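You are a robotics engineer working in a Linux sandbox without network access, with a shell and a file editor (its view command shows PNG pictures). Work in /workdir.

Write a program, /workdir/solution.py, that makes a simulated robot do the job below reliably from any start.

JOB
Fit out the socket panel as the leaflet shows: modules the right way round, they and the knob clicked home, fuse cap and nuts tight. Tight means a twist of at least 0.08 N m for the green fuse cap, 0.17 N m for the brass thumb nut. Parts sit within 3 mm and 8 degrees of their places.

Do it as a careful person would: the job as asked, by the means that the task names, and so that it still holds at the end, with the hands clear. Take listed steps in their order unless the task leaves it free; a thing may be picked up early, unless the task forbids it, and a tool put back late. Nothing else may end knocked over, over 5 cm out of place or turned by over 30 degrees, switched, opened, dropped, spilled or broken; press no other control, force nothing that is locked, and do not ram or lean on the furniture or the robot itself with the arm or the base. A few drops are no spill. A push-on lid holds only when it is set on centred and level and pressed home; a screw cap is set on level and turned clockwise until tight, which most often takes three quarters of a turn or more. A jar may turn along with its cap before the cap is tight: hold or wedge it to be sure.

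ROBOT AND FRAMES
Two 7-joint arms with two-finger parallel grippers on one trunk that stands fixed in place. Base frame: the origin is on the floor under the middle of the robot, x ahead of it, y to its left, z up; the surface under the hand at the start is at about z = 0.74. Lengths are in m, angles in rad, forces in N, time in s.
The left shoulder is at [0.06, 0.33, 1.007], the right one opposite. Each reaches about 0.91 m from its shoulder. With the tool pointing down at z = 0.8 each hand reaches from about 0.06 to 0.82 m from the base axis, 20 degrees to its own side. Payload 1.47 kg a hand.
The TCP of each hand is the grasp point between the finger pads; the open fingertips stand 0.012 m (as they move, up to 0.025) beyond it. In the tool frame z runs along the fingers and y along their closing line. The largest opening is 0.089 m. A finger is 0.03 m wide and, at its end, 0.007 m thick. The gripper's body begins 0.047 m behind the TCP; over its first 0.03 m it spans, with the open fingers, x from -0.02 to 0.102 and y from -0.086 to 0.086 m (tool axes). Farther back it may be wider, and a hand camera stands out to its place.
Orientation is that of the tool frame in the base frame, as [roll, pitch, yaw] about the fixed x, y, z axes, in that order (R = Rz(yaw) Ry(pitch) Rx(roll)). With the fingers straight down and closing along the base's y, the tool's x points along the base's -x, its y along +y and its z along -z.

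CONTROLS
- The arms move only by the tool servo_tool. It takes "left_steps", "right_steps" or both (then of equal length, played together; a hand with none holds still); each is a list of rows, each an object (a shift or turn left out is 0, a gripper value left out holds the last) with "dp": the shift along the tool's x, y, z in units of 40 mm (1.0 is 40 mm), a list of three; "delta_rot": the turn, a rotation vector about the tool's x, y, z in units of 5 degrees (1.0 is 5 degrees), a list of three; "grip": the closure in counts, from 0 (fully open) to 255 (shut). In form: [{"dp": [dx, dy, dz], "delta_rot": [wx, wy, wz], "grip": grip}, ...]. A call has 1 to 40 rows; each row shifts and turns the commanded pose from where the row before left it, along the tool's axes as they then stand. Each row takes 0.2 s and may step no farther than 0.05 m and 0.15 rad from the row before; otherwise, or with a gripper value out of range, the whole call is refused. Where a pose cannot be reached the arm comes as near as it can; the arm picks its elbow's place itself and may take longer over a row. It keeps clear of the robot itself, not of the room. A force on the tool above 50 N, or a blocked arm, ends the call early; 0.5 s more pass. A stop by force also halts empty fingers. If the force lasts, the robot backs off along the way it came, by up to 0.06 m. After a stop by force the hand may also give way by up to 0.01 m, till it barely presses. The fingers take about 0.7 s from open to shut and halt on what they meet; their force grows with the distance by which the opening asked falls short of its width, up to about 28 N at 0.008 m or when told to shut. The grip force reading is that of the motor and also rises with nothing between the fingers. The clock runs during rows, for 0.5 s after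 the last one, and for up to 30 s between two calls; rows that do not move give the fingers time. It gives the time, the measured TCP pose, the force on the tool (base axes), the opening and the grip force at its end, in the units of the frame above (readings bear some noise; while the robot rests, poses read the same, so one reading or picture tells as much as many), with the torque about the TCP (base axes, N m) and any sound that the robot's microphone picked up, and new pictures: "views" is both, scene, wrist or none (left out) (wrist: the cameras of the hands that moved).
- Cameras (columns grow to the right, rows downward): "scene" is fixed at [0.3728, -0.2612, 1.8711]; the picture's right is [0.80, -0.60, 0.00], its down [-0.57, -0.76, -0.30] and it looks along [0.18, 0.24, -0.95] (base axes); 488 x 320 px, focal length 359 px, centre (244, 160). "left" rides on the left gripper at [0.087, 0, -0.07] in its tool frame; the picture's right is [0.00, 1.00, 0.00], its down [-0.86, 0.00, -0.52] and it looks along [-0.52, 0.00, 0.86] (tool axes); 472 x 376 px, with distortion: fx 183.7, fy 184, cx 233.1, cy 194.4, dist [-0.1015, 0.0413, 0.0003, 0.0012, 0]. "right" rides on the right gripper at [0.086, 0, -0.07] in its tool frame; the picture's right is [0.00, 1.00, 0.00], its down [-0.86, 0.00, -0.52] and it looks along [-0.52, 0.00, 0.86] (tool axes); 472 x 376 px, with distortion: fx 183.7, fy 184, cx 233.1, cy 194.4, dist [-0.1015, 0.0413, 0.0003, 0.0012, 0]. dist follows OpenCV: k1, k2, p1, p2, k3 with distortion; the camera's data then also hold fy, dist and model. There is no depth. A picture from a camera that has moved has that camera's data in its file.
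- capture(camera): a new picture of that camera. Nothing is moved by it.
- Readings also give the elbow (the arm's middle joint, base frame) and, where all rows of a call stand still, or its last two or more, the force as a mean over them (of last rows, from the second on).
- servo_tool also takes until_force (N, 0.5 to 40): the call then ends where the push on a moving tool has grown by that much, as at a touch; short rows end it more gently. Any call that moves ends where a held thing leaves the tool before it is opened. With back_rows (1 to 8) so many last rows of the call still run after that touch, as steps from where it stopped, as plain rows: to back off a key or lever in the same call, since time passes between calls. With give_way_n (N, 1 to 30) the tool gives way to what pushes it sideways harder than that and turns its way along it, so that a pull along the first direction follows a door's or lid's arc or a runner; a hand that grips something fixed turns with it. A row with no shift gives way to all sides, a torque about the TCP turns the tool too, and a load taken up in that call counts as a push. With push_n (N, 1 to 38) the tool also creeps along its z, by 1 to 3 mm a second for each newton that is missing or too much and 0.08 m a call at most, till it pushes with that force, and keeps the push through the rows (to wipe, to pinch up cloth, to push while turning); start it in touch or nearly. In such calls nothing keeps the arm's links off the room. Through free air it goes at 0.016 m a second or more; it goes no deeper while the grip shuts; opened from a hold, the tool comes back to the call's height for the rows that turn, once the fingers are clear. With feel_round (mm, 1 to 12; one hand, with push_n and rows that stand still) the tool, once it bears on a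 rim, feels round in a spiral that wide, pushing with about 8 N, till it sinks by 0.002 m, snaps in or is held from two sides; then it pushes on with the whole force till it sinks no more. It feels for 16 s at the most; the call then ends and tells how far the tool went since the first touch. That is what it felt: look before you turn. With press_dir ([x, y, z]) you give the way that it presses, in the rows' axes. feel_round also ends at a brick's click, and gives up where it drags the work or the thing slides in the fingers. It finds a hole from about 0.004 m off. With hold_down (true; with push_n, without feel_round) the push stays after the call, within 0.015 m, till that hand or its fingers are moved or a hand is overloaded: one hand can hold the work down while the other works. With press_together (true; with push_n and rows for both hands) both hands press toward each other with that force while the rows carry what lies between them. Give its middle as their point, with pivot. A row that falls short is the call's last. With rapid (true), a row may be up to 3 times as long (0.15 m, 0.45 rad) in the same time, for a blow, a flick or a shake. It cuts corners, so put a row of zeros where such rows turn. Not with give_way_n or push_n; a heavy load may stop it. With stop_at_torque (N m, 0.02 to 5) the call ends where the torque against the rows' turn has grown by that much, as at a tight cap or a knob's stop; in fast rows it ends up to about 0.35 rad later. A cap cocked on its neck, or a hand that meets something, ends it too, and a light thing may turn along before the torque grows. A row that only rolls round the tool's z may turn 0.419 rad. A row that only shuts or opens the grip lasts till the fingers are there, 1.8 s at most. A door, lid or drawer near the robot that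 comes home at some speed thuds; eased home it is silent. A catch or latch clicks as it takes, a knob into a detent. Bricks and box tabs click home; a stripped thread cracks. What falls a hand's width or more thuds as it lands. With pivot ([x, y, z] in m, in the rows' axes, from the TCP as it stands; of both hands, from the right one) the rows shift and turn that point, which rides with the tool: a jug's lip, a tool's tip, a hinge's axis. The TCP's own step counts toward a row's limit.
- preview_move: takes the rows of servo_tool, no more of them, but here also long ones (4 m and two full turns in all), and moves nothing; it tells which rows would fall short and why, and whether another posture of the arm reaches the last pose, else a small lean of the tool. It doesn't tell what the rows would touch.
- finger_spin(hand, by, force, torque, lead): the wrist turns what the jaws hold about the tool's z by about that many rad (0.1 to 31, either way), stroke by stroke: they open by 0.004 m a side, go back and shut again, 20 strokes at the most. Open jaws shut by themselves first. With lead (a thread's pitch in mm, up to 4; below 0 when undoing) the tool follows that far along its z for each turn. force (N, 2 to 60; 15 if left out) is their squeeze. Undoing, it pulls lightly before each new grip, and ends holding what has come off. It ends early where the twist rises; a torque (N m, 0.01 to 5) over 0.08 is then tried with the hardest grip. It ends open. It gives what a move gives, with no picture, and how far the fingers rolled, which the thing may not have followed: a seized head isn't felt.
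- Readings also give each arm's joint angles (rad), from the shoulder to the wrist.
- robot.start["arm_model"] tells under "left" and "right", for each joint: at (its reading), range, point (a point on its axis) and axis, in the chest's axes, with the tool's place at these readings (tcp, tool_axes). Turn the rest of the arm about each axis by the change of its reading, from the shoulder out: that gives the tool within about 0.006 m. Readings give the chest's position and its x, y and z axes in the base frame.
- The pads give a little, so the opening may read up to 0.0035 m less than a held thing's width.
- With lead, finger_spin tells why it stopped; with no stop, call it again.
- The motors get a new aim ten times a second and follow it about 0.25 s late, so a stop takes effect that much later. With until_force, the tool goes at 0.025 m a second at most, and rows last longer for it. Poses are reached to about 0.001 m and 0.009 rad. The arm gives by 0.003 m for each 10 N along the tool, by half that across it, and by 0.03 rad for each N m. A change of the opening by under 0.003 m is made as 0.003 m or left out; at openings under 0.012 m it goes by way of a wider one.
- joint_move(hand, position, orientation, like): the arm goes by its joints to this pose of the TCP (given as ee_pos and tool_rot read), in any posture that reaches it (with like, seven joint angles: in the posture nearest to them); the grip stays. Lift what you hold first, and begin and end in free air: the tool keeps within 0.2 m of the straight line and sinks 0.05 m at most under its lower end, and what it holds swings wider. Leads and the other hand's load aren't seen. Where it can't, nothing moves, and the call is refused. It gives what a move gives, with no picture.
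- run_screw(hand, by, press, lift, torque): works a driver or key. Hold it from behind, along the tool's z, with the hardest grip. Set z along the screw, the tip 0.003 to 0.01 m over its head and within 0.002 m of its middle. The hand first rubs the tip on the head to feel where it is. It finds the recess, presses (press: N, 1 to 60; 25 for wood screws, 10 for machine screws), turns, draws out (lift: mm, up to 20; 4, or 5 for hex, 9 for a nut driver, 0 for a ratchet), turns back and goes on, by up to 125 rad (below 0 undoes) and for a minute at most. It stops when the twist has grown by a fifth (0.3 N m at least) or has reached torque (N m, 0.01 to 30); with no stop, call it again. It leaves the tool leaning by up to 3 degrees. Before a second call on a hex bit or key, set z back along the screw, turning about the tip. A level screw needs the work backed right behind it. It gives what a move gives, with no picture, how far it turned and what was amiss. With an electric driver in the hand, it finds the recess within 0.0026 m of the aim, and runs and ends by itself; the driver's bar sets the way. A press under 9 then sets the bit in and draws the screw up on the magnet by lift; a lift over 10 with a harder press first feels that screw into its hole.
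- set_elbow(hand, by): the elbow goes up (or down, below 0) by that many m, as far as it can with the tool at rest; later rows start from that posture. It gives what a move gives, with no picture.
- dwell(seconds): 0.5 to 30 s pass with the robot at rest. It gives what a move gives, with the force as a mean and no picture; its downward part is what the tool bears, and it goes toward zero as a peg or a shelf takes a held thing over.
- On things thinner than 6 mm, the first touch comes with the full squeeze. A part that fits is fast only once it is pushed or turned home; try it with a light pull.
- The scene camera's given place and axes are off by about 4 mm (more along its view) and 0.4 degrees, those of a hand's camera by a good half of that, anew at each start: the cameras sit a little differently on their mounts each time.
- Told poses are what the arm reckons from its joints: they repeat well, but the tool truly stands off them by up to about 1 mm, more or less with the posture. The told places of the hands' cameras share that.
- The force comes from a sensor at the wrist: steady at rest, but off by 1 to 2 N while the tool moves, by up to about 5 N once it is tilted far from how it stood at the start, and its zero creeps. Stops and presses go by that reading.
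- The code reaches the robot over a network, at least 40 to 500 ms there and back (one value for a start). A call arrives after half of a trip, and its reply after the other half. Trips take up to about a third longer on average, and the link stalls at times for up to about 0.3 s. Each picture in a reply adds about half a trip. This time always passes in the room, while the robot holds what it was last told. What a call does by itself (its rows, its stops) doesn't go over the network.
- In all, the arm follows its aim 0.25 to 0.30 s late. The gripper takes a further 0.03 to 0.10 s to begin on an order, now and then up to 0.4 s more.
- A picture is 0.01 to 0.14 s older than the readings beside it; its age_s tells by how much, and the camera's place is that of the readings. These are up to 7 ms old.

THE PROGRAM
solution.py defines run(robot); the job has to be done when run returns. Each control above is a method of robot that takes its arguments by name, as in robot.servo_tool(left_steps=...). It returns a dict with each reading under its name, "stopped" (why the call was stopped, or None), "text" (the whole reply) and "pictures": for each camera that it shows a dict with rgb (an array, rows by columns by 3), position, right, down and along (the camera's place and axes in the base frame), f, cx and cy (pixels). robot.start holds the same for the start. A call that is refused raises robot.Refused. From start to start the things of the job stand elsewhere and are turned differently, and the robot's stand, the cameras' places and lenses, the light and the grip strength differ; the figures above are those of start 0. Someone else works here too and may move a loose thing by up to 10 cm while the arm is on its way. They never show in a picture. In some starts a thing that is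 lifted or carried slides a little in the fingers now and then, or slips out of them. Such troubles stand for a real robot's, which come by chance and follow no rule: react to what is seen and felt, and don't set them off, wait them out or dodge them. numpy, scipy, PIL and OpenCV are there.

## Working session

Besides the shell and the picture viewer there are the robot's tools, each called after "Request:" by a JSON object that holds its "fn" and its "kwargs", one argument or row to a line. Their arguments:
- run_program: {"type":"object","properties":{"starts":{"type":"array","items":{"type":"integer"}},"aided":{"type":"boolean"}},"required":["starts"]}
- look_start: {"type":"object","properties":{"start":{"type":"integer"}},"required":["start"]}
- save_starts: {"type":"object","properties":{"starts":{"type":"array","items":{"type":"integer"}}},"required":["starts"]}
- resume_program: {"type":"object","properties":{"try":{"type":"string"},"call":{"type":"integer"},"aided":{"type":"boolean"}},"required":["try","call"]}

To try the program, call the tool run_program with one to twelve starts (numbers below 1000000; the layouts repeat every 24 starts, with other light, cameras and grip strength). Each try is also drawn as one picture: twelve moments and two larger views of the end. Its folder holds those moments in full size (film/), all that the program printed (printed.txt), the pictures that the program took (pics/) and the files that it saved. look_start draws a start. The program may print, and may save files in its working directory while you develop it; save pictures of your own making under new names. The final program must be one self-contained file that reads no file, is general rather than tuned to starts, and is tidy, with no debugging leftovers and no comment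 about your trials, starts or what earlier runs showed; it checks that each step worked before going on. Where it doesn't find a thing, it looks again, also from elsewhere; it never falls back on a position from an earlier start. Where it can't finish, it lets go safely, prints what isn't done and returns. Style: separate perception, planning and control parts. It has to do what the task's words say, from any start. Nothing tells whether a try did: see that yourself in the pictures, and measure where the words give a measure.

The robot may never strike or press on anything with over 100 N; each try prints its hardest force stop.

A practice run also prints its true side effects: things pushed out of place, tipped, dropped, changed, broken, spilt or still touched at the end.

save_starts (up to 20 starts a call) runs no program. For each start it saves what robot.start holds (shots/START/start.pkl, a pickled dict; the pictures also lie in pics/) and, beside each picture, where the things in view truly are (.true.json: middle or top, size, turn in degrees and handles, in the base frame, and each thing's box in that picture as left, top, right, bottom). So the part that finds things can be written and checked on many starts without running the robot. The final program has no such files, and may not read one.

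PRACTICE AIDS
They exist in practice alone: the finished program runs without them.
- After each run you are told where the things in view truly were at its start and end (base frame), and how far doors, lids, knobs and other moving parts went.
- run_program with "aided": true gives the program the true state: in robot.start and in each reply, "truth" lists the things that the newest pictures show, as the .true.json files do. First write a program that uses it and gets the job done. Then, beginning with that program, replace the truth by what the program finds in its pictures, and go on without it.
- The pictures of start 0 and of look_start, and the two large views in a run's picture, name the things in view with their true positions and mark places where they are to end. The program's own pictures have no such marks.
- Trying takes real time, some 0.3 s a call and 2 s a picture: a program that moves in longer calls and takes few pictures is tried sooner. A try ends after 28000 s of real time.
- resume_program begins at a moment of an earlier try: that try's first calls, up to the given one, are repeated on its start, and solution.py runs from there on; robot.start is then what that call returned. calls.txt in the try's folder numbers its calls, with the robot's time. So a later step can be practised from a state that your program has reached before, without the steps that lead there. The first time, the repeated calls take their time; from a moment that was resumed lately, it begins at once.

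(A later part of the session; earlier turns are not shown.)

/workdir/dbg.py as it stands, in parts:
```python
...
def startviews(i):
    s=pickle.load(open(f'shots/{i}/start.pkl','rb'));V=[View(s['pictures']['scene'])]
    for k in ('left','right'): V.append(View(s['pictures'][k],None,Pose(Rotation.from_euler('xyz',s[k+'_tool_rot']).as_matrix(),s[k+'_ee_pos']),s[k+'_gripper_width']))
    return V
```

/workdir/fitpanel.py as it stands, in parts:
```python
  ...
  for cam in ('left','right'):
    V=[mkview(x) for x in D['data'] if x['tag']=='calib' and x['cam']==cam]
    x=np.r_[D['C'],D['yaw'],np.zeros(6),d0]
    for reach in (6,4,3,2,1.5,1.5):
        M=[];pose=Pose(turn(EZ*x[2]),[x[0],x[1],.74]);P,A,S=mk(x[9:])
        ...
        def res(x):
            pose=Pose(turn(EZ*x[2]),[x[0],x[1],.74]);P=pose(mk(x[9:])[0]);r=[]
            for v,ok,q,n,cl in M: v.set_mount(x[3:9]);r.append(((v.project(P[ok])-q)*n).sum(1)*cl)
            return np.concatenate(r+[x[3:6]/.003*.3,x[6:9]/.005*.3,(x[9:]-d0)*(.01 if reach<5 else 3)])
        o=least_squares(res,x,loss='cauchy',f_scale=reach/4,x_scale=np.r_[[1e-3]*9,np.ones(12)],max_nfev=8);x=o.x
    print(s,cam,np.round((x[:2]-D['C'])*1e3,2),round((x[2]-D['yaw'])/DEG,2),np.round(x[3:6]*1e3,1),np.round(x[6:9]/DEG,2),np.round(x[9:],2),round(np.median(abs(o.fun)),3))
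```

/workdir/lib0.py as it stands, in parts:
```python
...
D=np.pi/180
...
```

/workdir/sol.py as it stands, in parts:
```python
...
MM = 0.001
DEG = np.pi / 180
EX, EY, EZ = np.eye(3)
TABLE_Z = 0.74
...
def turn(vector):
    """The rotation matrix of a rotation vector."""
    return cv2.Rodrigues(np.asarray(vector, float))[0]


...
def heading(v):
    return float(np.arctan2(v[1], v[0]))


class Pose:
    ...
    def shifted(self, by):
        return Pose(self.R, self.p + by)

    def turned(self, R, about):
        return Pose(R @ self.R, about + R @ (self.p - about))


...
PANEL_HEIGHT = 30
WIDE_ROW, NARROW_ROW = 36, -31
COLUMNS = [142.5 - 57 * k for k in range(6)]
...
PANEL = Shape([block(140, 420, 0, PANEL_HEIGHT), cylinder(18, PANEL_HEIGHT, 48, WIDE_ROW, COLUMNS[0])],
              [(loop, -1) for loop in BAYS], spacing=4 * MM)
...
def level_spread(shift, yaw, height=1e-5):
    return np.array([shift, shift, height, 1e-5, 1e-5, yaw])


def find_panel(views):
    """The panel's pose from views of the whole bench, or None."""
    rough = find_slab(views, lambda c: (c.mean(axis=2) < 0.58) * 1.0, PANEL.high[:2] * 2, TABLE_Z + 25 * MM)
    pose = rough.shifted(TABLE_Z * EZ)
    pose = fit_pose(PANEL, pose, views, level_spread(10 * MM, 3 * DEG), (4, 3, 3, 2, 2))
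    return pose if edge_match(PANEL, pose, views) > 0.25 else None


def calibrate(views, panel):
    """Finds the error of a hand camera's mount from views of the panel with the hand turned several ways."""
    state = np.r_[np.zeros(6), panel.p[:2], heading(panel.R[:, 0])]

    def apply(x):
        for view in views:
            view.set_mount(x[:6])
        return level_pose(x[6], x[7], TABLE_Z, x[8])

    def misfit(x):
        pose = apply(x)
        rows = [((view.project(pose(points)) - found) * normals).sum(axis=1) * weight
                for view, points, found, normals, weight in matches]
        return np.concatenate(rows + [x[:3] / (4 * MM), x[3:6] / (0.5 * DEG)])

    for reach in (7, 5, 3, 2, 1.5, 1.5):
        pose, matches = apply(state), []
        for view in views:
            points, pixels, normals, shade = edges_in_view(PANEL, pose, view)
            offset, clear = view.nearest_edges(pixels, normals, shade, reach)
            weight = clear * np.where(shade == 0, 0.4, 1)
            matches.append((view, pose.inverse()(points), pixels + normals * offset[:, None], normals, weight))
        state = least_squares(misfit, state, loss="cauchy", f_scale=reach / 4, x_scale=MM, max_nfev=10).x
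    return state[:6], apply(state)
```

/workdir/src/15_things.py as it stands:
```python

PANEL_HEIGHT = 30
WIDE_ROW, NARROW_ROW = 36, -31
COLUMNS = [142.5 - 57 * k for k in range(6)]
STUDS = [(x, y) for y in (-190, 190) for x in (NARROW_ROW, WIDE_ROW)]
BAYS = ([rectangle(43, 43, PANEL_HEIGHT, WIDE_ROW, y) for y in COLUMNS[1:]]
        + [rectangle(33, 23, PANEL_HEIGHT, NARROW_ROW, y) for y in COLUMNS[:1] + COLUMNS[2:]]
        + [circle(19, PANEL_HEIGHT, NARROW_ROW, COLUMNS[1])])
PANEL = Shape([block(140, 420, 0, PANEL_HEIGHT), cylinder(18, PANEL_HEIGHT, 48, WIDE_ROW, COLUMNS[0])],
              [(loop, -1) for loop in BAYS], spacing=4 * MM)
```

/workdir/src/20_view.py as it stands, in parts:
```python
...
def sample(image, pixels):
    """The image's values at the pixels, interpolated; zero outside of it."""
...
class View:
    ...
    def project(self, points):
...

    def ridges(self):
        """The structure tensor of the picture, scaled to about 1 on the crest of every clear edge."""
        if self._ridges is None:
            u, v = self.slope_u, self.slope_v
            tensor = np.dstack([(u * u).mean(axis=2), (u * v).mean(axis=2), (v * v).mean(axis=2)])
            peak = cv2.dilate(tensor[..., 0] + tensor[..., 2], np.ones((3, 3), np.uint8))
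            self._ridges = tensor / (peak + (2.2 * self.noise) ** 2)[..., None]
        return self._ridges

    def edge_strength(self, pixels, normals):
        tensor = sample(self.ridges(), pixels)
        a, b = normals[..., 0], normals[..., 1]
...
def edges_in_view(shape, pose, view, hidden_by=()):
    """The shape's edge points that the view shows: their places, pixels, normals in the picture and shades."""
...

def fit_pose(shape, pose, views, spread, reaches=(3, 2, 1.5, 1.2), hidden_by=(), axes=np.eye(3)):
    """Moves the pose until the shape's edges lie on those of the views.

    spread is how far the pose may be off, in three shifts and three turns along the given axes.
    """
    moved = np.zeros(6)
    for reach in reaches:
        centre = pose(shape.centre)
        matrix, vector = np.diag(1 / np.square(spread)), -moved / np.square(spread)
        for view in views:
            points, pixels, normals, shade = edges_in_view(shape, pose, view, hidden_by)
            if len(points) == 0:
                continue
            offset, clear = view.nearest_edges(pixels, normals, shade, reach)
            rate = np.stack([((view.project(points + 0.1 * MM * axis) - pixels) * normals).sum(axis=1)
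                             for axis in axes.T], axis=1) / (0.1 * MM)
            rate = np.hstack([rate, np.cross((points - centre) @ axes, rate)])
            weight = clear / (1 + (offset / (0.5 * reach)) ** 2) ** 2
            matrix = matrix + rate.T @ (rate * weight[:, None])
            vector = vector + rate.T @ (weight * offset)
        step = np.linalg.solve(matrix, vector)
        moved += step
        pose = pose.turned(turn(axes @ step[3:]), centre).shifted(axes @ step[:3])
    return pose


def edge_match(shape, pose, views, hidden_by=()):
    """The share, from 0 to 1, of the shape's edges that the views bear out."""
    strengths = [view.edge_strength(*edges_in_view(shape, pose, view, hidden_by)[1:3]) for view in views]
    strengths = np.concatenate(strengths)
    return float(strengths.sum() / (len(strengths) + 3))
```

```bash
cd /workdir; python3 - <<'E'
s=open('src/20_view.py').read()
s=s.replace('''    def ridges(self):
        """The structure tensor of the picture, scaled to about 1 on the crest of every clear edge."""
        if self._ridges is None:''','''    def ridges(self, soft):
        """The structure tensor of the picture, scaled to about 1 on the crest of every clear edge."""
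        if self._ridges is None:''')
s=s.replace('''            self._ridges = tensor / (peak + (2.2 * self.noise) ** 2)[..., None]
        return self._ridges

    def edge_strength(self, pixels, normals):
        tensor = sample(self.ridges(), pixels)''','''            tensor /= (peak + (2.2 * self.noise) ** 2)[..., None]
            self._ridges = tensor, cv2.GaussianBlur(tensor, (0, 0), 0.8)
        return self._ridges[soft]

    def edge_strength(self, pixels, normals, soft=False):
        tensor = sample(self.ridges(soft), pixels)''')
s=s.replace('''def fit_pose(''','''def slide_search(shape, pose, views, radius, step=2 * MM):
    """Slides the pose level over a disc; gives the best match of edges and the pose where it is."""
    shifts = np.mgrid[-radius:radius + 1e-6:step, -radius:radius + 1e-6:step].reshape(2, -1).T
    shifts = shifts[np.linalg.norm(shifts, axis=1) <= radius * 1.1]
    total, count = np.zeros(len(shifts)), 3
    for view in views:
        points, pixels, normals, _ = edges_in_view(shape, pose, view)
        if len(points):
            rate = np.stack([view.project(points + MM * axis) - pixels for axis in (EX, EY)]) / MM
            total += view.edge_strength(pixels + np.tensordot(shifts, rate, 1), normals, soft=True).sum(axis=1)
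            count += len(points)
    return total.max() / count, pose.shifted(np.r_[shifts[total.argmax()], 0])


def fit_pose(''',1)
open('src/20_view.py','w').write(s)
s=open('src/25_panel.py').read()
s=s.replace('''    pose = rough.shifted(TABLE_Z * EZ)
    pose = fit_pose(PANEL, pose, views, level_spread(10 * MM, 3 * DEG), (4, 3, 3, 2, 2))
''','''    pose = settle_slab(PANEL, rough.shifted(TABLE_Z * EZ), views)
''')
s=s.replace('''def find_panel(''','''def settle_slab(shape, rough, views):
    """Fits a long level shape whose pose is known to about 15 mm and 2 degrees."""
    tries = [slide_search(shape, rough.turned(turn(yaw * DEG * EZ), rough.p), views, 16 * MM)
             for yaw in np.arange(-3, 3.1, 0.5)]
    return fit_pose(shape, max(tries, key=lambda t: t[0])[1], views, level_spread(3 * MM, DEG), (3, 2, 2))


def find_panel(''')
s=s.replace("state = np.r_[np.zeros(6)","panel = settle_slab(PANEL, panel, views)\n    state = np.r_[np.zeros(6)").replace("(7, 5, 3, 2, 1.5, 1.5)","(5, 4, 3, 2, 1.5, 1.5)")
open('src/25_panel.py','w').write(s)
s=open('fitpanel.py').read()
s=s.replace("if x['tag']=='calib' and","if x['tag'] in('calib','survey','close') and").replace("(6,4,3,2,1.5,1.5)","(4,3,2,1.5,1.5)").replace("(.01 if reach<5 else 3)","(.01 if reach<3 else 3)")
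s=s.replace("    x=np.r_[D['C'],D['yaw'],np.zeros(6),d0]","    m,p=calibrate(V[:6],pp);print('   ',p.p[:2],heading(p.R[:,0])/DEG,m[:3]*1e3,m[3:]/DEG);x=np.r_[p.p[:2],heading(p.R[:,0]),m,d0]")
s=s.replace("np.round((x[:2]-D['C'])*1e3,2),round((x[2]-D['yaw'])/DEG,2)","x[:2].round(4),round(x[2]/DEG,2)").replace("36,-31,","34,-33,").replace("140,420","138,420")
open('fitpanel.py','w').write(s)
open('dbg.py','a').write("np.set_printoptions(precision=4,suppress=True,linewidth=200)\n")
E
sed -i 's/WIDE_ROW, NARROW_ROW = 36, -31/WIDE_ROW, NARROW_ROW = 34, -33/' src/15_things.py
cat src/*.py > sol.py; python3 fitpanel.py; python3 - <<'E'
from dbg import *
for i in range(28):
    V=startviews(i);p=find_panel(V)
    print(i,p and (p.p[:2].round(3).tolist(),round(heading(p.R[:,0])/DEG,1),round(edge_match(PANEL,p,V),2)),end='; ')
E
```

```text
    [ 0.5629 -0.0292] 0.20217303642850754 [ 0.59    4.5415 -1.7789] [-0.356  -0.1934  0.1068]
0 left [ 0.5632 -0.0293] 0.24 [ 1.1  4.5 -1.8] [-0.38 -0.29  0.03] [ 33.75 -33.37  57.1   42.88  42.82  32.78  22.7   18.42 137.87 420.25  18.41  48.24] 0.149
    [ 0.5612 -0.0292] 0.015554714963533292 [ 1.6958  1.2307 -1.4294] [-0.1975 -0.0377 -0.1385]
0 right [ 0.5614 -0.0293] 0.08 [ 1.8  1.1 -1.2] [-0.22 -0.04 -0.2 ] [ 33.72 -33.23  56.98  42.7   42.69  32.54  22.53  18.59 137.38 419.44  18.    48.  ] 0.141
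    [ 0.5619 -0.0308] -0.0380854344567339 [0.1614 0.0459 1.3755] [-0.1934 -0.0248  0.107 ]
1 left [ 0.5621 -0.0308] -0.08 [0.4 0.1 1.4] [-0.18 -0.06  0.07] [ 33.87 -33.15  57.06  42.79  42.85  32.72  22.65  18.46 137.85 420.12  18.45  48.37] 0.134
    [ 0.562  -0.0289] -0.015339064714035894 [ 0.8229 -0.4513  1.4407] [ 0.0698 -0.0409  0.1299]
1 right [ 0.562  -0.0289] 0.08 [ 0.7 -1.1  1.2] [-0.11  0.01  0.05] [ 33.89 -33.1   57.08  42.78  42.9   32.75  22.66  18.79 137.89 420.12  18.    48.  ] 0.134
    [0.5618 0.0189] -0.12176836347040132 [0.7773 0.1754 0.2777] [-0.1182  0.1208  0.0926]
5 left [0.5621 0.0186] -0.1 [ 0.7 -0.2 -0.6] [-0.28  0.14  0.07] [ 33.94 -33.23  57.15  43.03  42.93  32.92  22.83  18.61 138.37 420.67  18.34  48.45] 0.121
    [0.5615 0.0205] 0.05466529535340974 [-1.0494 -1.1672 -2.1155] [-0.1107  0.0831  0.1357]
5 right [0.5612 0.0202] 0.1 [-1.1 -0.7 -1.4] [0.02 0.12 0.14] [ 34.25 -32.73  56.97  42.35  42.46  32.26  22.37  17.87 138.91 419.46  18.    48.  ] 0.185
0 ([0.555, -0.026], -0.1, 0.37); 1 ([0.56, -0.03], 0.1, 0.44); 2 ([0.562, -0.08], 0.4, 0.4); 3 ([0.558, 0.122], 0.1, 0.43); 4 ([0.568, -0.083], 0.1, 0.36); 5 ([0.561, 0.019], 0.1, 0.48); 6 ([0.563, 0.018], -0.1, 0.46); 7 ([0.563, 0.023], -0.8, 0.41); 8 ([0.56, 0.071], -0.2, 0.47); 9 ([0.56, -0.032], 0.1, 0.36); 10 ([0.561, 0.019], -0.1, 0.45); 11 ([0.559, 0.023], 0.5, 0.38); 12 ([0.56, 0.017], 0.0, 0.52); 13 ([0.569, 0.022], -0.1, 0.43); 14 ([0.559, 0.023], 0.1, 0.47); 15 ([0.558, 0.019], 0.0, 0.35); 16 ([0.564, -0.079], -0.1, 0.41); 17 ([0.559, 0.021], -0.1, 0.48); 18 ([0.559, 0.021], -0.2, 0.5); 19 ([0.564, 0.019], 0.1, 0.49); 20 ([0.56, 0.071], -0.5, 0.43); 21 ([0.56, 0.018], 0.5, 0.37); 22 ([0.565, 0.069], 0.0, 0.41); 23 ([0.567, -0.081], 0.0, 0.41); 24 ([0.56, -0.036], -0.3, 0.34); 25 ([0.562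, -0.03], 0.0, 0.47); 26 ([0.563, -0.078], 0.1, 0.49); 27 ([0.562, 0.115], 0.1, 0.46); 
```

```bash
cd /workdir && ls && cat build.sh && wc -l src/*.py && cat src/10_head.py src/15_things.py src/17_hand.py
```

```text
build.sh
dbg.py
fitpanel.py
geo.py
lib0.py
pics
runs
shots
sol.py
solution.py
src
start0
up.py
v
#!/bin/sh
cd /workdir; cat src/*.py > sol.py; cp sol.py solution.py
[ "$1" = dev ] && cat dev.py >> solution.py
exit 0
  166 src/10_head.py
   10 src/15_things.py
   22 src/17_hand.py
  184 src/20_view.py
   92 src/25_panel.py
  474 total
"""Fits out the socket panel as its leaflet shows.

The file has five parts: the shapes of the things, perception, planning, control, and the job itself.
Lengths are in metres. A thing's own frame has its origin in the middle of its foot and z up; on the
panel, x points to the row of wide bays and y to the end with the fuse holder. The mark of a module
lies on its own +x side, so a fitted module has the axes of the panel.
"""
from dataclasses import dataclass, field

import cv2
import numpy as np
from scipy import ndimage
from scipy.optimize import least_squares
from scipy.spatial import ConvexHull
from scipy.spatial.transform import Rotation

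MM = 0.001
DEG = np.pi / 180
EX, EY, EZ = np.eye(3)
TABLE_Z = 0.74


# ======================================================================================================
# Geometry and shapes
# ======================================================================================================

def unit(v):
    v = np.asarray(v, float)
    return v / np.maximum(np.linalg.norm(v, axis=-1, keepdims=True), 1e-12)


def wrap(angle):
    return (angle + np.pi) % (2 * np.pi) - np.pi


def turn(vector):
    """The rotation matrix of a rotation vector."""
    return cv2.Rodrigues(np.asarray(vector, float))[0]


def turn_vector(matrix):
    return Rotation.from_matrix(matrix).as_rotvec()


def turn_onto(a, b):
    """The smallest rotation that takes direction a onto direction b."""
    axis = np.cross(a, b)
    return turn(unit(axis) * np.arctan2(np.linalg.norm(axis), a @ b))


def angle_between(a, b):
    return float(np.arccos(np.clip(unit(a) @ unit(b), -1, 1)))


def heading(v):
    return float(np.arctan2(v[1], v[0]))


class Pose:
    """A rigid transform: rotation matrix R and position p."""

    def __init__(self, R=None, p=(0, 0, 0)):
        self.R = np.eye(3) if R is None else np.asarray(R, float)
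        self.p = np.asarray(p, float)

    def __call__(self, points):
        return np.asarray(points, float) @ self.R.T + self.p

    def __mul__(self, other):
        return Pose(self.R @ other.R, self(other.p))

    def inverse(self):
        return Pose(self.R.T, -self.R.T @ self.p)

    def shifted(self, by):
        return Pose(self.R, self.p + by)

    def turned(self, R, about):
        return Pose(R @ self.R, about + R @ (self.p - about))


class Solid:
    """A convex body, given by its corners."""

    def __init__(self, corners):
        self.corners = np.asarray(corners, float)
        self.hull = ConvexHull(self.corners)
        self.planes = np.unique(self.hull.equations.round(7), axis=0)

    def creases(self):
        """Yields the ends of each edge and the normals of the two faces that meet in it."""
        hull = self.hull
        for face, neighbours in enumerate(hull.neighbors):
            for k, other in enumerate(neighbours):
                normals = hull.equations[[face, other], :3]
                if other > face and normals[0] @ normals[1] < 0.9999:
                    yield self.corners[np.delete(hull.simplices[face], k)], normals

    def hides(self, points, eye):
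        """Which of the points the body hides from the eye."""
        depth = points @ self.planes[:, :3].T + self.planes[:, 3] + 0.3 * MM
        rate = (eye - points) @ self.planes[:, :3].T
        cross = -depth / np.where(np.abs(rate) < 1e-9, 1e-9, rate)
        enters = np.where(rate < 0, cross, 0).max(axis=1)
        leaves = np.where(rate >= 0, cross, 1).min(axis=1)
        return np.maximum(enters, 0) < np.minimum(leaves, 1)


def rectangle(size_x, size_y, z, x=0.0, y=0.0):
    """The corners of a level rectangle, anticlockwise; sizes are given in mm, as in all shapes."""
    signs = [(1, 1), (-1, 1), (-1, -1), (1, -1)]
    return np.array([(x + a * size_x / 2, y + b * size_y / 2, z) for a, b in signs]) * MM


def circle(diameter, z, x=0.0, y=0.0, count=24):
    a = np.arange(count) * 2 * np.pi / count
    return np.stack([x + diameter / 2 * np.cos(a), y + diameter / 2 * np.sin(a), np.full(count, z)], axis=1) * MM


def block(size_x, size_y, low, high, x=0.0, y=0.0):
    return Solid(np.vstack([rectangle(size_x, size_y, z, x, y) for z in (low, high)]))


def cylinder(diameter, low, high, x=0.0, y=0.0):
    return Solid(np.vstack([circle(diameter, z, x, y) for z in (low, high)]))


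class Shape:
    """Convex solids, with outlines drawn on their upper faces, as the points along their edges.

    An outline is a loop of corners and a shade: -1 where its inside is darker than what surrounds it,
    +1 where it is lighter, 0 where either may be.
    """

    def __init__(self, solids, outlines=(), spacing=2.5 * MM):
        self.solids = list(solids)
        self.corners = np.vstack([solid.corners for solid in self.solids])
        self.low, self.high = self.corners.min(axis=0), self.corners.max(axis=0)
        self.centre = (self.low + self.high) / 2
        rows = []
        for solid in self.solids:
            for ends, normals in solid.creases():
                rows += self._sample(ends, normals, 0, spacing)
        for loop, shade in outlines:
            for ends in zip(loop, np.roll(loop, -1, axis=0)):
                rows += self._sample(ends, (EZ, EZ), shade, spacing)
        self.points, self.along, self.face_a, self.face_b, self.shade = (np.array(c) for c in zip(*rows))
        bend = (self.face_a * self.face_b).sum(axis=1)
        self.rounded = (bend > 0.9) & (bend < 0.99999)

    @staticmethod
    def _sample(ends, normals, shade, spacing):
        a, b = ends
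        count = max(1, round(np.linalg.norm(b - a) / spacing))
        return [(a + (b - a) * (k + 0.5) / count, unit(b - a), *normals, shade) for k in range(count)]

    def seen_from(self, eye):
        """The indices of the edge points that show from the eye, which is given in the shape's frame."""
        sight = unit(eye - self.points)
        a, b = (sight * self.face_a).sum(axis=1), (sight * self.face_b).sum(axis=1)
        index = np.flatnonzero(np.where(self.rounded, a * b < 0, np.maximum(a, b) > 0.12))
        if len(self.solids) > 1:
            for solid in self.solids:
                index = index[~solid.hides(self.points[index], eye)]
        return index


PANEL_HEIGHT = 30
WIDE_ROW, NARROW_ROW = 34, -33
COLUMNS = [142.5 - 57 * k for k in range(6)]
STUDS = [(x, y) for y in (-190, 190) for x in (NARROW_ROW, WIDE_ROW)]
BAYS = ([rectangle(43, 43, PANEL_HEIGHT, WIDE_ROW, y) for y in COLUMNS[1:]]
        + [rectangle(33, 23, PANEL_HEIGHT, NARROW_ROW, y) for y in COLUMNS[:1] + COLUMNS[2:]]
        + [circle(19, PANEL_HEIGHT, NARROW_ROW, COLUMNS[1])])
PANEL = Shape([block(140, 420, 0, PANEL_HEIGHT), cylinder(18, PANEL_HEIGHT, 48, WIDE_ROW, COLUMNS[0])],
              [(loop, -1) for loop in BAYS], spacing=4 * MM)

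FULL_OPENING = 0.0887


def fingertip(opening):
    """How far the fingertips stand beyond the TCP at this opening."""
    return float(np.interp(opening / MM, [0, 10, 30, 40, 51, 61, 75, 89],
                           [24.5, 25.4, 25.3, 24.3, 23.0, 21.4, 17.4, 12.4])) * MM


def finger_solids(opening, _known={}):
    """The fingers and their links in the tool's frame."""
    key = round(opening / MM * 2)
    if key not in _known:
        gap, tip = key / 4, fingertip(opening) / MM
        _known[key] = []
        for side in (-1, 1):
            link = [rectangle(32, 20, tip - 42, 0, side * (gap + 10)), rectangle(40, 50, -47, 0, side * 40)]
            _known[key] += [block(30, 7, tip - 18, tip, 0, side * (gap + 3.5)),
                            block(30, 14, tip - 42, tip - 18, 0, side * (gap + 7)), Solid(np.vstack(link))]
    return _known[key]
```

```bash
cd /workdir && cat src/20_view.py src/25_panel.py
```

```text
# ======================================================================================================
# Perception
# ======================================================================================================

HAND_ROW = 328  # below this row a hand camera sees only the gripper's body


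def sample(image, pixels):
    """The image's values at the pixels, interpolated; zero outside of it."""
    flat = np.ascontiguousarray(pixels, np.float32).reshape(-1, 2)
    count = len(flat)
    padded = np.zeros((count // 1024 + 1, 1024, 2), np.float32)
    padded.reshape(-1, 2)[:count] = flat
    values = cv2.remap(image, padded, None, cv2.INTER_LINEAR).reshape(-1, *image.shape[2:])
    return values[:count].reshape(pixels.shape[:-1] + image.shape[2:])


class View:
    """A picture with its camera. The mount is the camera's error of place and axes, in its own frame."""

    def __init__(self, picture, mount=None, tool=None, opening=None):
        u, _, vt = np.linalg.svd(np.column_stack([picture[k] for k in ("right", "down", "along")]))
        self.told = Pose(u @ vt, picture["position"])
        self.focal = np.array([picture["f"], picture.get("fy", picture["f"])], float)
        self.middle = np.array([picture["cx"], picture["cy"]], float) - 0.5
        self.dist = np.asarray(picture.get("dist", np.zeros(5)), float)
        self.image = np.asarray(picture["rgb"], np.float32)
        self.tool, self.opening = tool, opening
        self.set_mount(np.zeros(6) if mount is None else mount)
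        smooth = cv2.GaussianBlur(self.image, (0, 0), 0.6)
        self.slope_u = cv2.Scharr(smooth, -1, 1, 0) / 32
        self.slope_v = cv2.Scharr(smooth, -1, 0, 1) / 32
        self.noise = float(np.percentile(np.sqrt((self.slope_u ** 2 + self.slope_v ** 2).mean(axis=2)), 40))
        self._ridges = self._colours = self._open = None

    def set_mount(self, mount):
        self.pose = self.told * Pose(turn(mount[3:]), mount[:3])
        self.eye = self.pose.p

    def project(self, points):
        local = (np.asarray(points, float) - self.eye) @ self.pose.R
        depth = np.maximum(local[..., 2], 1e-3)
        x, y = np.clip(local[..., 0] / depth, -3, 3), np.clip(local[..., 1] / depth, -3, 3)
        k1, k2, p1, p2, k3 = self.dist
        r2 = x * x + y * y
        radial = 1 + r2 * (k1 + r2 * (k2 + r2 * k3))
        bent = np.stack([x * radial + 2 * p1 * x * y + p2 * (r2 + 2 * x * x),
                         y * radial + 2 * p2 * x * y + p1 * (r2 + 2 * y * y)], axis=-1)
        return self.middle + self.focal * bent

    def inside(self, pixels, border=3):
        height, width = self.image.shape[:2]
        u, v = pixels[..., 0], pixels[..., 1]
        return (u > border) & (v > border) & (u < width - 1 - border) & (v < height - 1 - border)

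    def shows(self, points, pixels):
        """Which of the points are in the picture and not behind the camera's own hand."""
        shown = self.inside(pixels)
        if self.tool is not None:
            shown &= pixels[..., 1] < HAND_ROW
            to_tool = self.tool.inverse()
            for solid in finger_solids(self.opening):
                shown &= ~solid.hides(to_tool(points), to_tool(self.eye))
        return shown

    def open_area(self):
        """An image that is 1 where the camera's own hand does not cover the picture."""
        if self._open is None:
            self._open = np.ones(self.image.shape[:2], np.float32)
            if self.tool is not None:
                self._open[HAND_ROW:] = 0
                for solid in finger_solids(self.opening):
                    outline = cv2.convexHull(np.rint(self.project(self.tool(solid.corners))).astype(np.int32))
                    cv2.fillConvexPoly(self._open, outline, 0)
                self._open = cv2.erode(self._open, np.ones((13, 13), np.uint8))
        return self._open

    def colours(self):
        """The picture in units of the bench top's colour."""
        if self._colours is None:
            pixels = self.project(Grid(15 * MM, (0.3, -0.45), (0.85, 0.5)).at_height(TABLE_Z))
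            values = sample(self.image, pixels)[sample(self.open_area(), pixels) > 0.99]
            if len(values) < 20:
                values = self.image[::8, ::8].reshape(-1, 3)
            low, high = np.percentile(values.mean(axis=1), [55, 90])
            bench = np.median(values[(values.mean(axis=1) >= low) & (values.mean(axis=1) <= high)], axis=0)
            self._colours = self.image / np.maximum(bench, 1)
        return self._colours

    def ridges(self, soft):
        """The structure tensor of the picture, scaled to about 1 on the crest of every clear edge."""
        if self._ridges is None:
            u, v = self.slope_u, self.slope_v
            tensor = np.dstack([(u * u).mean(axis=2), (u * v).mean(axis=2), (v * v).mean(axis=2)])
            peak = cv2.dilate(tensor[..., 0] + tensor[..., 2], np.ones((3, 3), np.uint8))
            tensor /= (peak + (2.2 * self.noise) ** 2)[..., None]
            self._ridges = tensor, cv2.GaussianBlur(tensor, (0, 0), 0.8)
        return self._ridges[soft]

    def edge_strength(self, pixels, normals, soft=False):
        tensor = sample(self.ridges(soft), pixels)
        a, b = normals[..., 0], normals[..., 1]
        return tensor[..., 0] * a * a + 2 * tensor[..., 1] * a * b + tensor[..., 2] * b * b

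    def nearest_edges(self, pixels, normals, shade, reach):
        """For each pixel, how far along its normal the best fitting edge lies, and how clear that is."""
        steps = np.arange(-np.ceil(2 * reach) - 1, np.ceil(2 * reach) + 2) / 2
        line = pixels[:, None] + steps[:, None] * normals[:, None]
        slope = (sample(self.slope_u, line) * normals[:, None, :1]
                 + sample(self.slope_v, line) * normals[:, None, 1:])
        size = np.sqrt((slope ** 2).mean(axis=2))
        size[slope.mean(axis=2) * shade[:, None] < 0] = 0
        before, here, after = size[:, :-2], size[:, 1:-1], size[:, 2:]
        clear = here ** 2 / (here ** 2 + (3 * self.noise) ** 2) * ((here >= before) & (here > after))
        merit = clear * (here / (here.max(axis=1, keepdims=True) + 1e-6)) ** 0.3
        merit *= np.exp(-0.5 * (steps[1:-1] / reach) ** 2)
        pick = np.arange(len(pixels)), merit.argmax(axis=1)
        curve = np.minimum(before[pick] - 2 * here[pick] + after[pick], -1e-6)
        offset = steps[1:-1][pick[1]] + np.clip(0.25 * (before[pick] - after[pick]) / curve, -0.25, 0.25)
        return offset, clear[pick]


def edges_in_view(shape, pose, view, hidden_by=()):
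    """The shape's edge points that the view shows: their places, pixels, normals in the picture and shades."""
    index = shape.seen_from(pose.inverse()(view.eye))
    points = pose(shape.points[index])
    pixels = view.project(points)
    shown = view.shows(points, pixels)
    for other, other_pose in hidden_by:
        back = other_pose.inverse()
        for solid in other.solids:
            shown &= ~solid.hides(back(points), back(view.eye))
    index, points, pixels = index[shown], points[shown], pixels[shown]
    along = unit(view.project(points + 0.2 * MM * shape.along[index] @ pose.R.T) - pixels)
    return points, pixels, np.stack([along[:, 1], -along[:, 0]], axis=1), shape.shade[index]


def slide_search(shape, pose, views, radius, step=2 * MM):
    """Slides the pose level over a disc; gives the best match of edges and the pose where it is."""
    shifts = np.mgrid[-radius:radius + 1e-6:step, -radius:radius + 1e-6:step].reshape(2, -1).T
    shifts = shifts[np.linalg.norm(shifts, axis=1) <= radius * 1.1]
    total, count = np.zeros(len(shifts)), 3
    for view in views:
        points, pixels, normals, _ = edges_in_view(shape, pose, view)
        if len(points):
            rate = np.stack([view.project(points + MM * axis) - pixels for axis in (EX, EY)]) / MM
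            total += view.edge_strength(pixels + np.tensordot(shifts, rate, 1), normals, soft=True).sum(axis=1)
            count += len(points)
    return total.max() / count, pose.shifted(np.r_[shifts[total.argmax()], 0])


def fit_pose(shape, pose, views, spread, reaches=(3, 2, 1.5, 1.2), hidden_by=(), axes=np.eye(3)):
    """Moves the pose until the shape's edges lie on those of the views.

    spread is how far the pose may be off, in three shifts and three turns along the given axes.
    """
    moved = np.zeros(6)
    for reach in reaches:
        centre = pose(shape.centre)
        matrix, vector = np.diag(1 / np.square(spread)), -moved / np.square(spread)
        for view in views:
            points, pixels, normals, shade = edges_in_view(shape, pose, view, hidden_by)
            if len(points) == 0:
                continue
            offset, clear = view.nearest_edges(pixels, normals, shade, reach)
            rate = np.stack([((view.project(points + 0.1 * MM * axis) - pixels) * normals).sum(axis=1)
                             for axis in axes.T], axis=1) / (0.1 * MM)
            rate = np.hstack([rate, np.cross((points - centre) @ axes, rate)])
            weight = clear / (1 + (offset / (0.5 * reach)) ** 2) ** 2
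            matrix = matrix + rate.T @ (rate * weight[:, None])
            vector = vector + rate.T @ (weight * offset)
        step = np.linalg.solve(matrix, vector)
        moved += step
        pose = pose.turned(turn(axes @ step[3:]), centre).shifted(axes @ step[:3])
    return pose


def edge_match(shape, pose, views, hidden_by=()):
    """The share, from 0 to 1, of the shape's edges that the views bear out."""
    strengths = [view.edge_strength(*edges_in_view(shape, pose, view, hidden_by)[1:3]) for view in views]
    strengths = np.concatenate(strengths)
    return float(strengths.sum() / (len(strengths) + 3))


class Grid:
    """A level grid over the bench."""

    def __init__(self, cell, low=(0.2, -0.75), high=(1.1, 0.85)):
        self.cell, self.low = cell, np.array(low)
        x, y = np.meshgrid(*(np.arange(a, b, cell) for a, b in zip(low, high)), indexing="ij")
        self.xy = np.dstack([x, y])
        self.shape = x.shape

    def at_height(self, z):
        return np.dstack([self.xy, np.full(self.shape, z)])

    def index(self, points):
        cells = np.rint((points[..., :2] - self.low) / self.cell).astype(int)
        return np.clip(cells[..., 0], 0, self.shape[0] - 1), np.clip(cells[..., 1], 0, self.shape[1] - 1)

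    def outline(self, points):
        """The convex outline of the points, in the form that OpenCV draws with shift=4."""
        cells = (points[:, 1::-1] - self.low[::-1]) / self.cell
        return cv2.convexHull(np.rint(cells * 16).astype(np.int32))


def level_pose(x, y, z, yaw):
    return Pose(turn(yaw * EZ), (x, y, z))


def find_slab(views, likeness, size, z):
    """The level pose of the long rectangle at height z whose inside stands out most by likeness(colours)."""
    grid = Grid(3 * MM)
    total, count = np.zeros(grid.shape, np.float32), np.full(grid.shape, 0.3, np.float32)
    for view in views:
        pixels = view.project(grid.at_height(z))
        seen = sample(view.open_area(), pixels) > 0.99
        total += seen * (likeness(sample(view.colours(), pixels)) - 0.5)
        count += seen
    best = -np.inf, None
    offsets = np.dstack(np.mgrid[-90:91, -90:91]) * grid.cell
    for yaw in np.arange(-30, 30.1, 1.0) * DEG:
        beyond = (np.abs(offsets @ turn(yaw * EZ)[:2, :2]) - np.array(size) / 2).max(axis=2)
        kernel = (beyond < 0) - 1.0 * ((beyond >= 0) & (beyond < 12 * MM))
        response = cv2.filter2D((total / count).astype(np.float32), -1, kernel.astype(np.float32))
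        at = np.unravel_index(response.argmax(), grid.shape)
        if response[at] > best[0]:
            best = response[at], level_pose(*grid.xy[at], 0, yaw)
    return best[1]


def level_spread(shift, yaw, height=1e-5):
    return np.array([shift, shift, height, 1e-5, 1e-5, yaw])


def settle_slab(shape, rough, views):
    """Fits a long level shape whose pose is known to about 15 mm and 2 degrees."""
    tries = [slide_search(shape, rough.turned(turn(yaw * DEG * EZ), rough.p), views, 16 * MM)
             for yaw in np.arange(-3, 3.1, 0.5)]
    return fit_pose(shape, max(tries, key=lambda t: t[0])[1], views, level_spread(3 * MM, DEG), (3, 2, 2))


def find_panel(views):
    """The panel's pose from views of the whole bench, or None."""
    rough = find_slab(views, lambda c: (c.mean(axis=2) < 0.58) * 1.0, PANEL.high[:2] * 2, TABLE_Z + 25 * MM)
    pose = settle_slab(PANEL, rough.shifted(TABLE_Z * EZ), views)
    return pose if edge_match(PANEL, pose, views) > 0.25 else None


def calibrate(views, panel):
    """Finds the error of a hand camera's mount from views of the panel with the hand turned several ways."""
    panel = settle_slab(PANEL, panel, views)
    state = np.r_[np.zeros(6), panel.p[:2], heading(panel.R[:, 0])]

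    def apply(x):
        for view in views:
            view.set_mount(x[:6])
        return level_pose(x[6], x[7], TABLE_Z, x[8])

    def misfit(x):
        pose = apply(x)
        rows = [((view.project(pose(points)) - found) * normals).sum(axis=1) * weight
                for view, points, found, normals, weight in matches]
        return np.concatenate(rows + [x[:3] / (4 * MM), x[3:6] / (0.5 * DEG)])

    for reach in (5, 4, 3, 2, 1.5, 1.5):
        pose, matches = apply(state), []
        for view in views:
            points, pixels, normals, shade = edges_in_view(PANEL, pose, view)
            offset, clear = view.nearest_edges(pixels, normals, shade, reach)
            weight = clear * np.where(shade == 0, 0.4, 1)
            matches.append((view, pose.inverse()(points), pixels + normals * offset[:, None], normals, weight))
        state = least_squares(misfit, state, loss="cauchy", f_scale=reach / 4, x_scale=MM, max_nfev=10).x
    return state[:6], apply(state)
```

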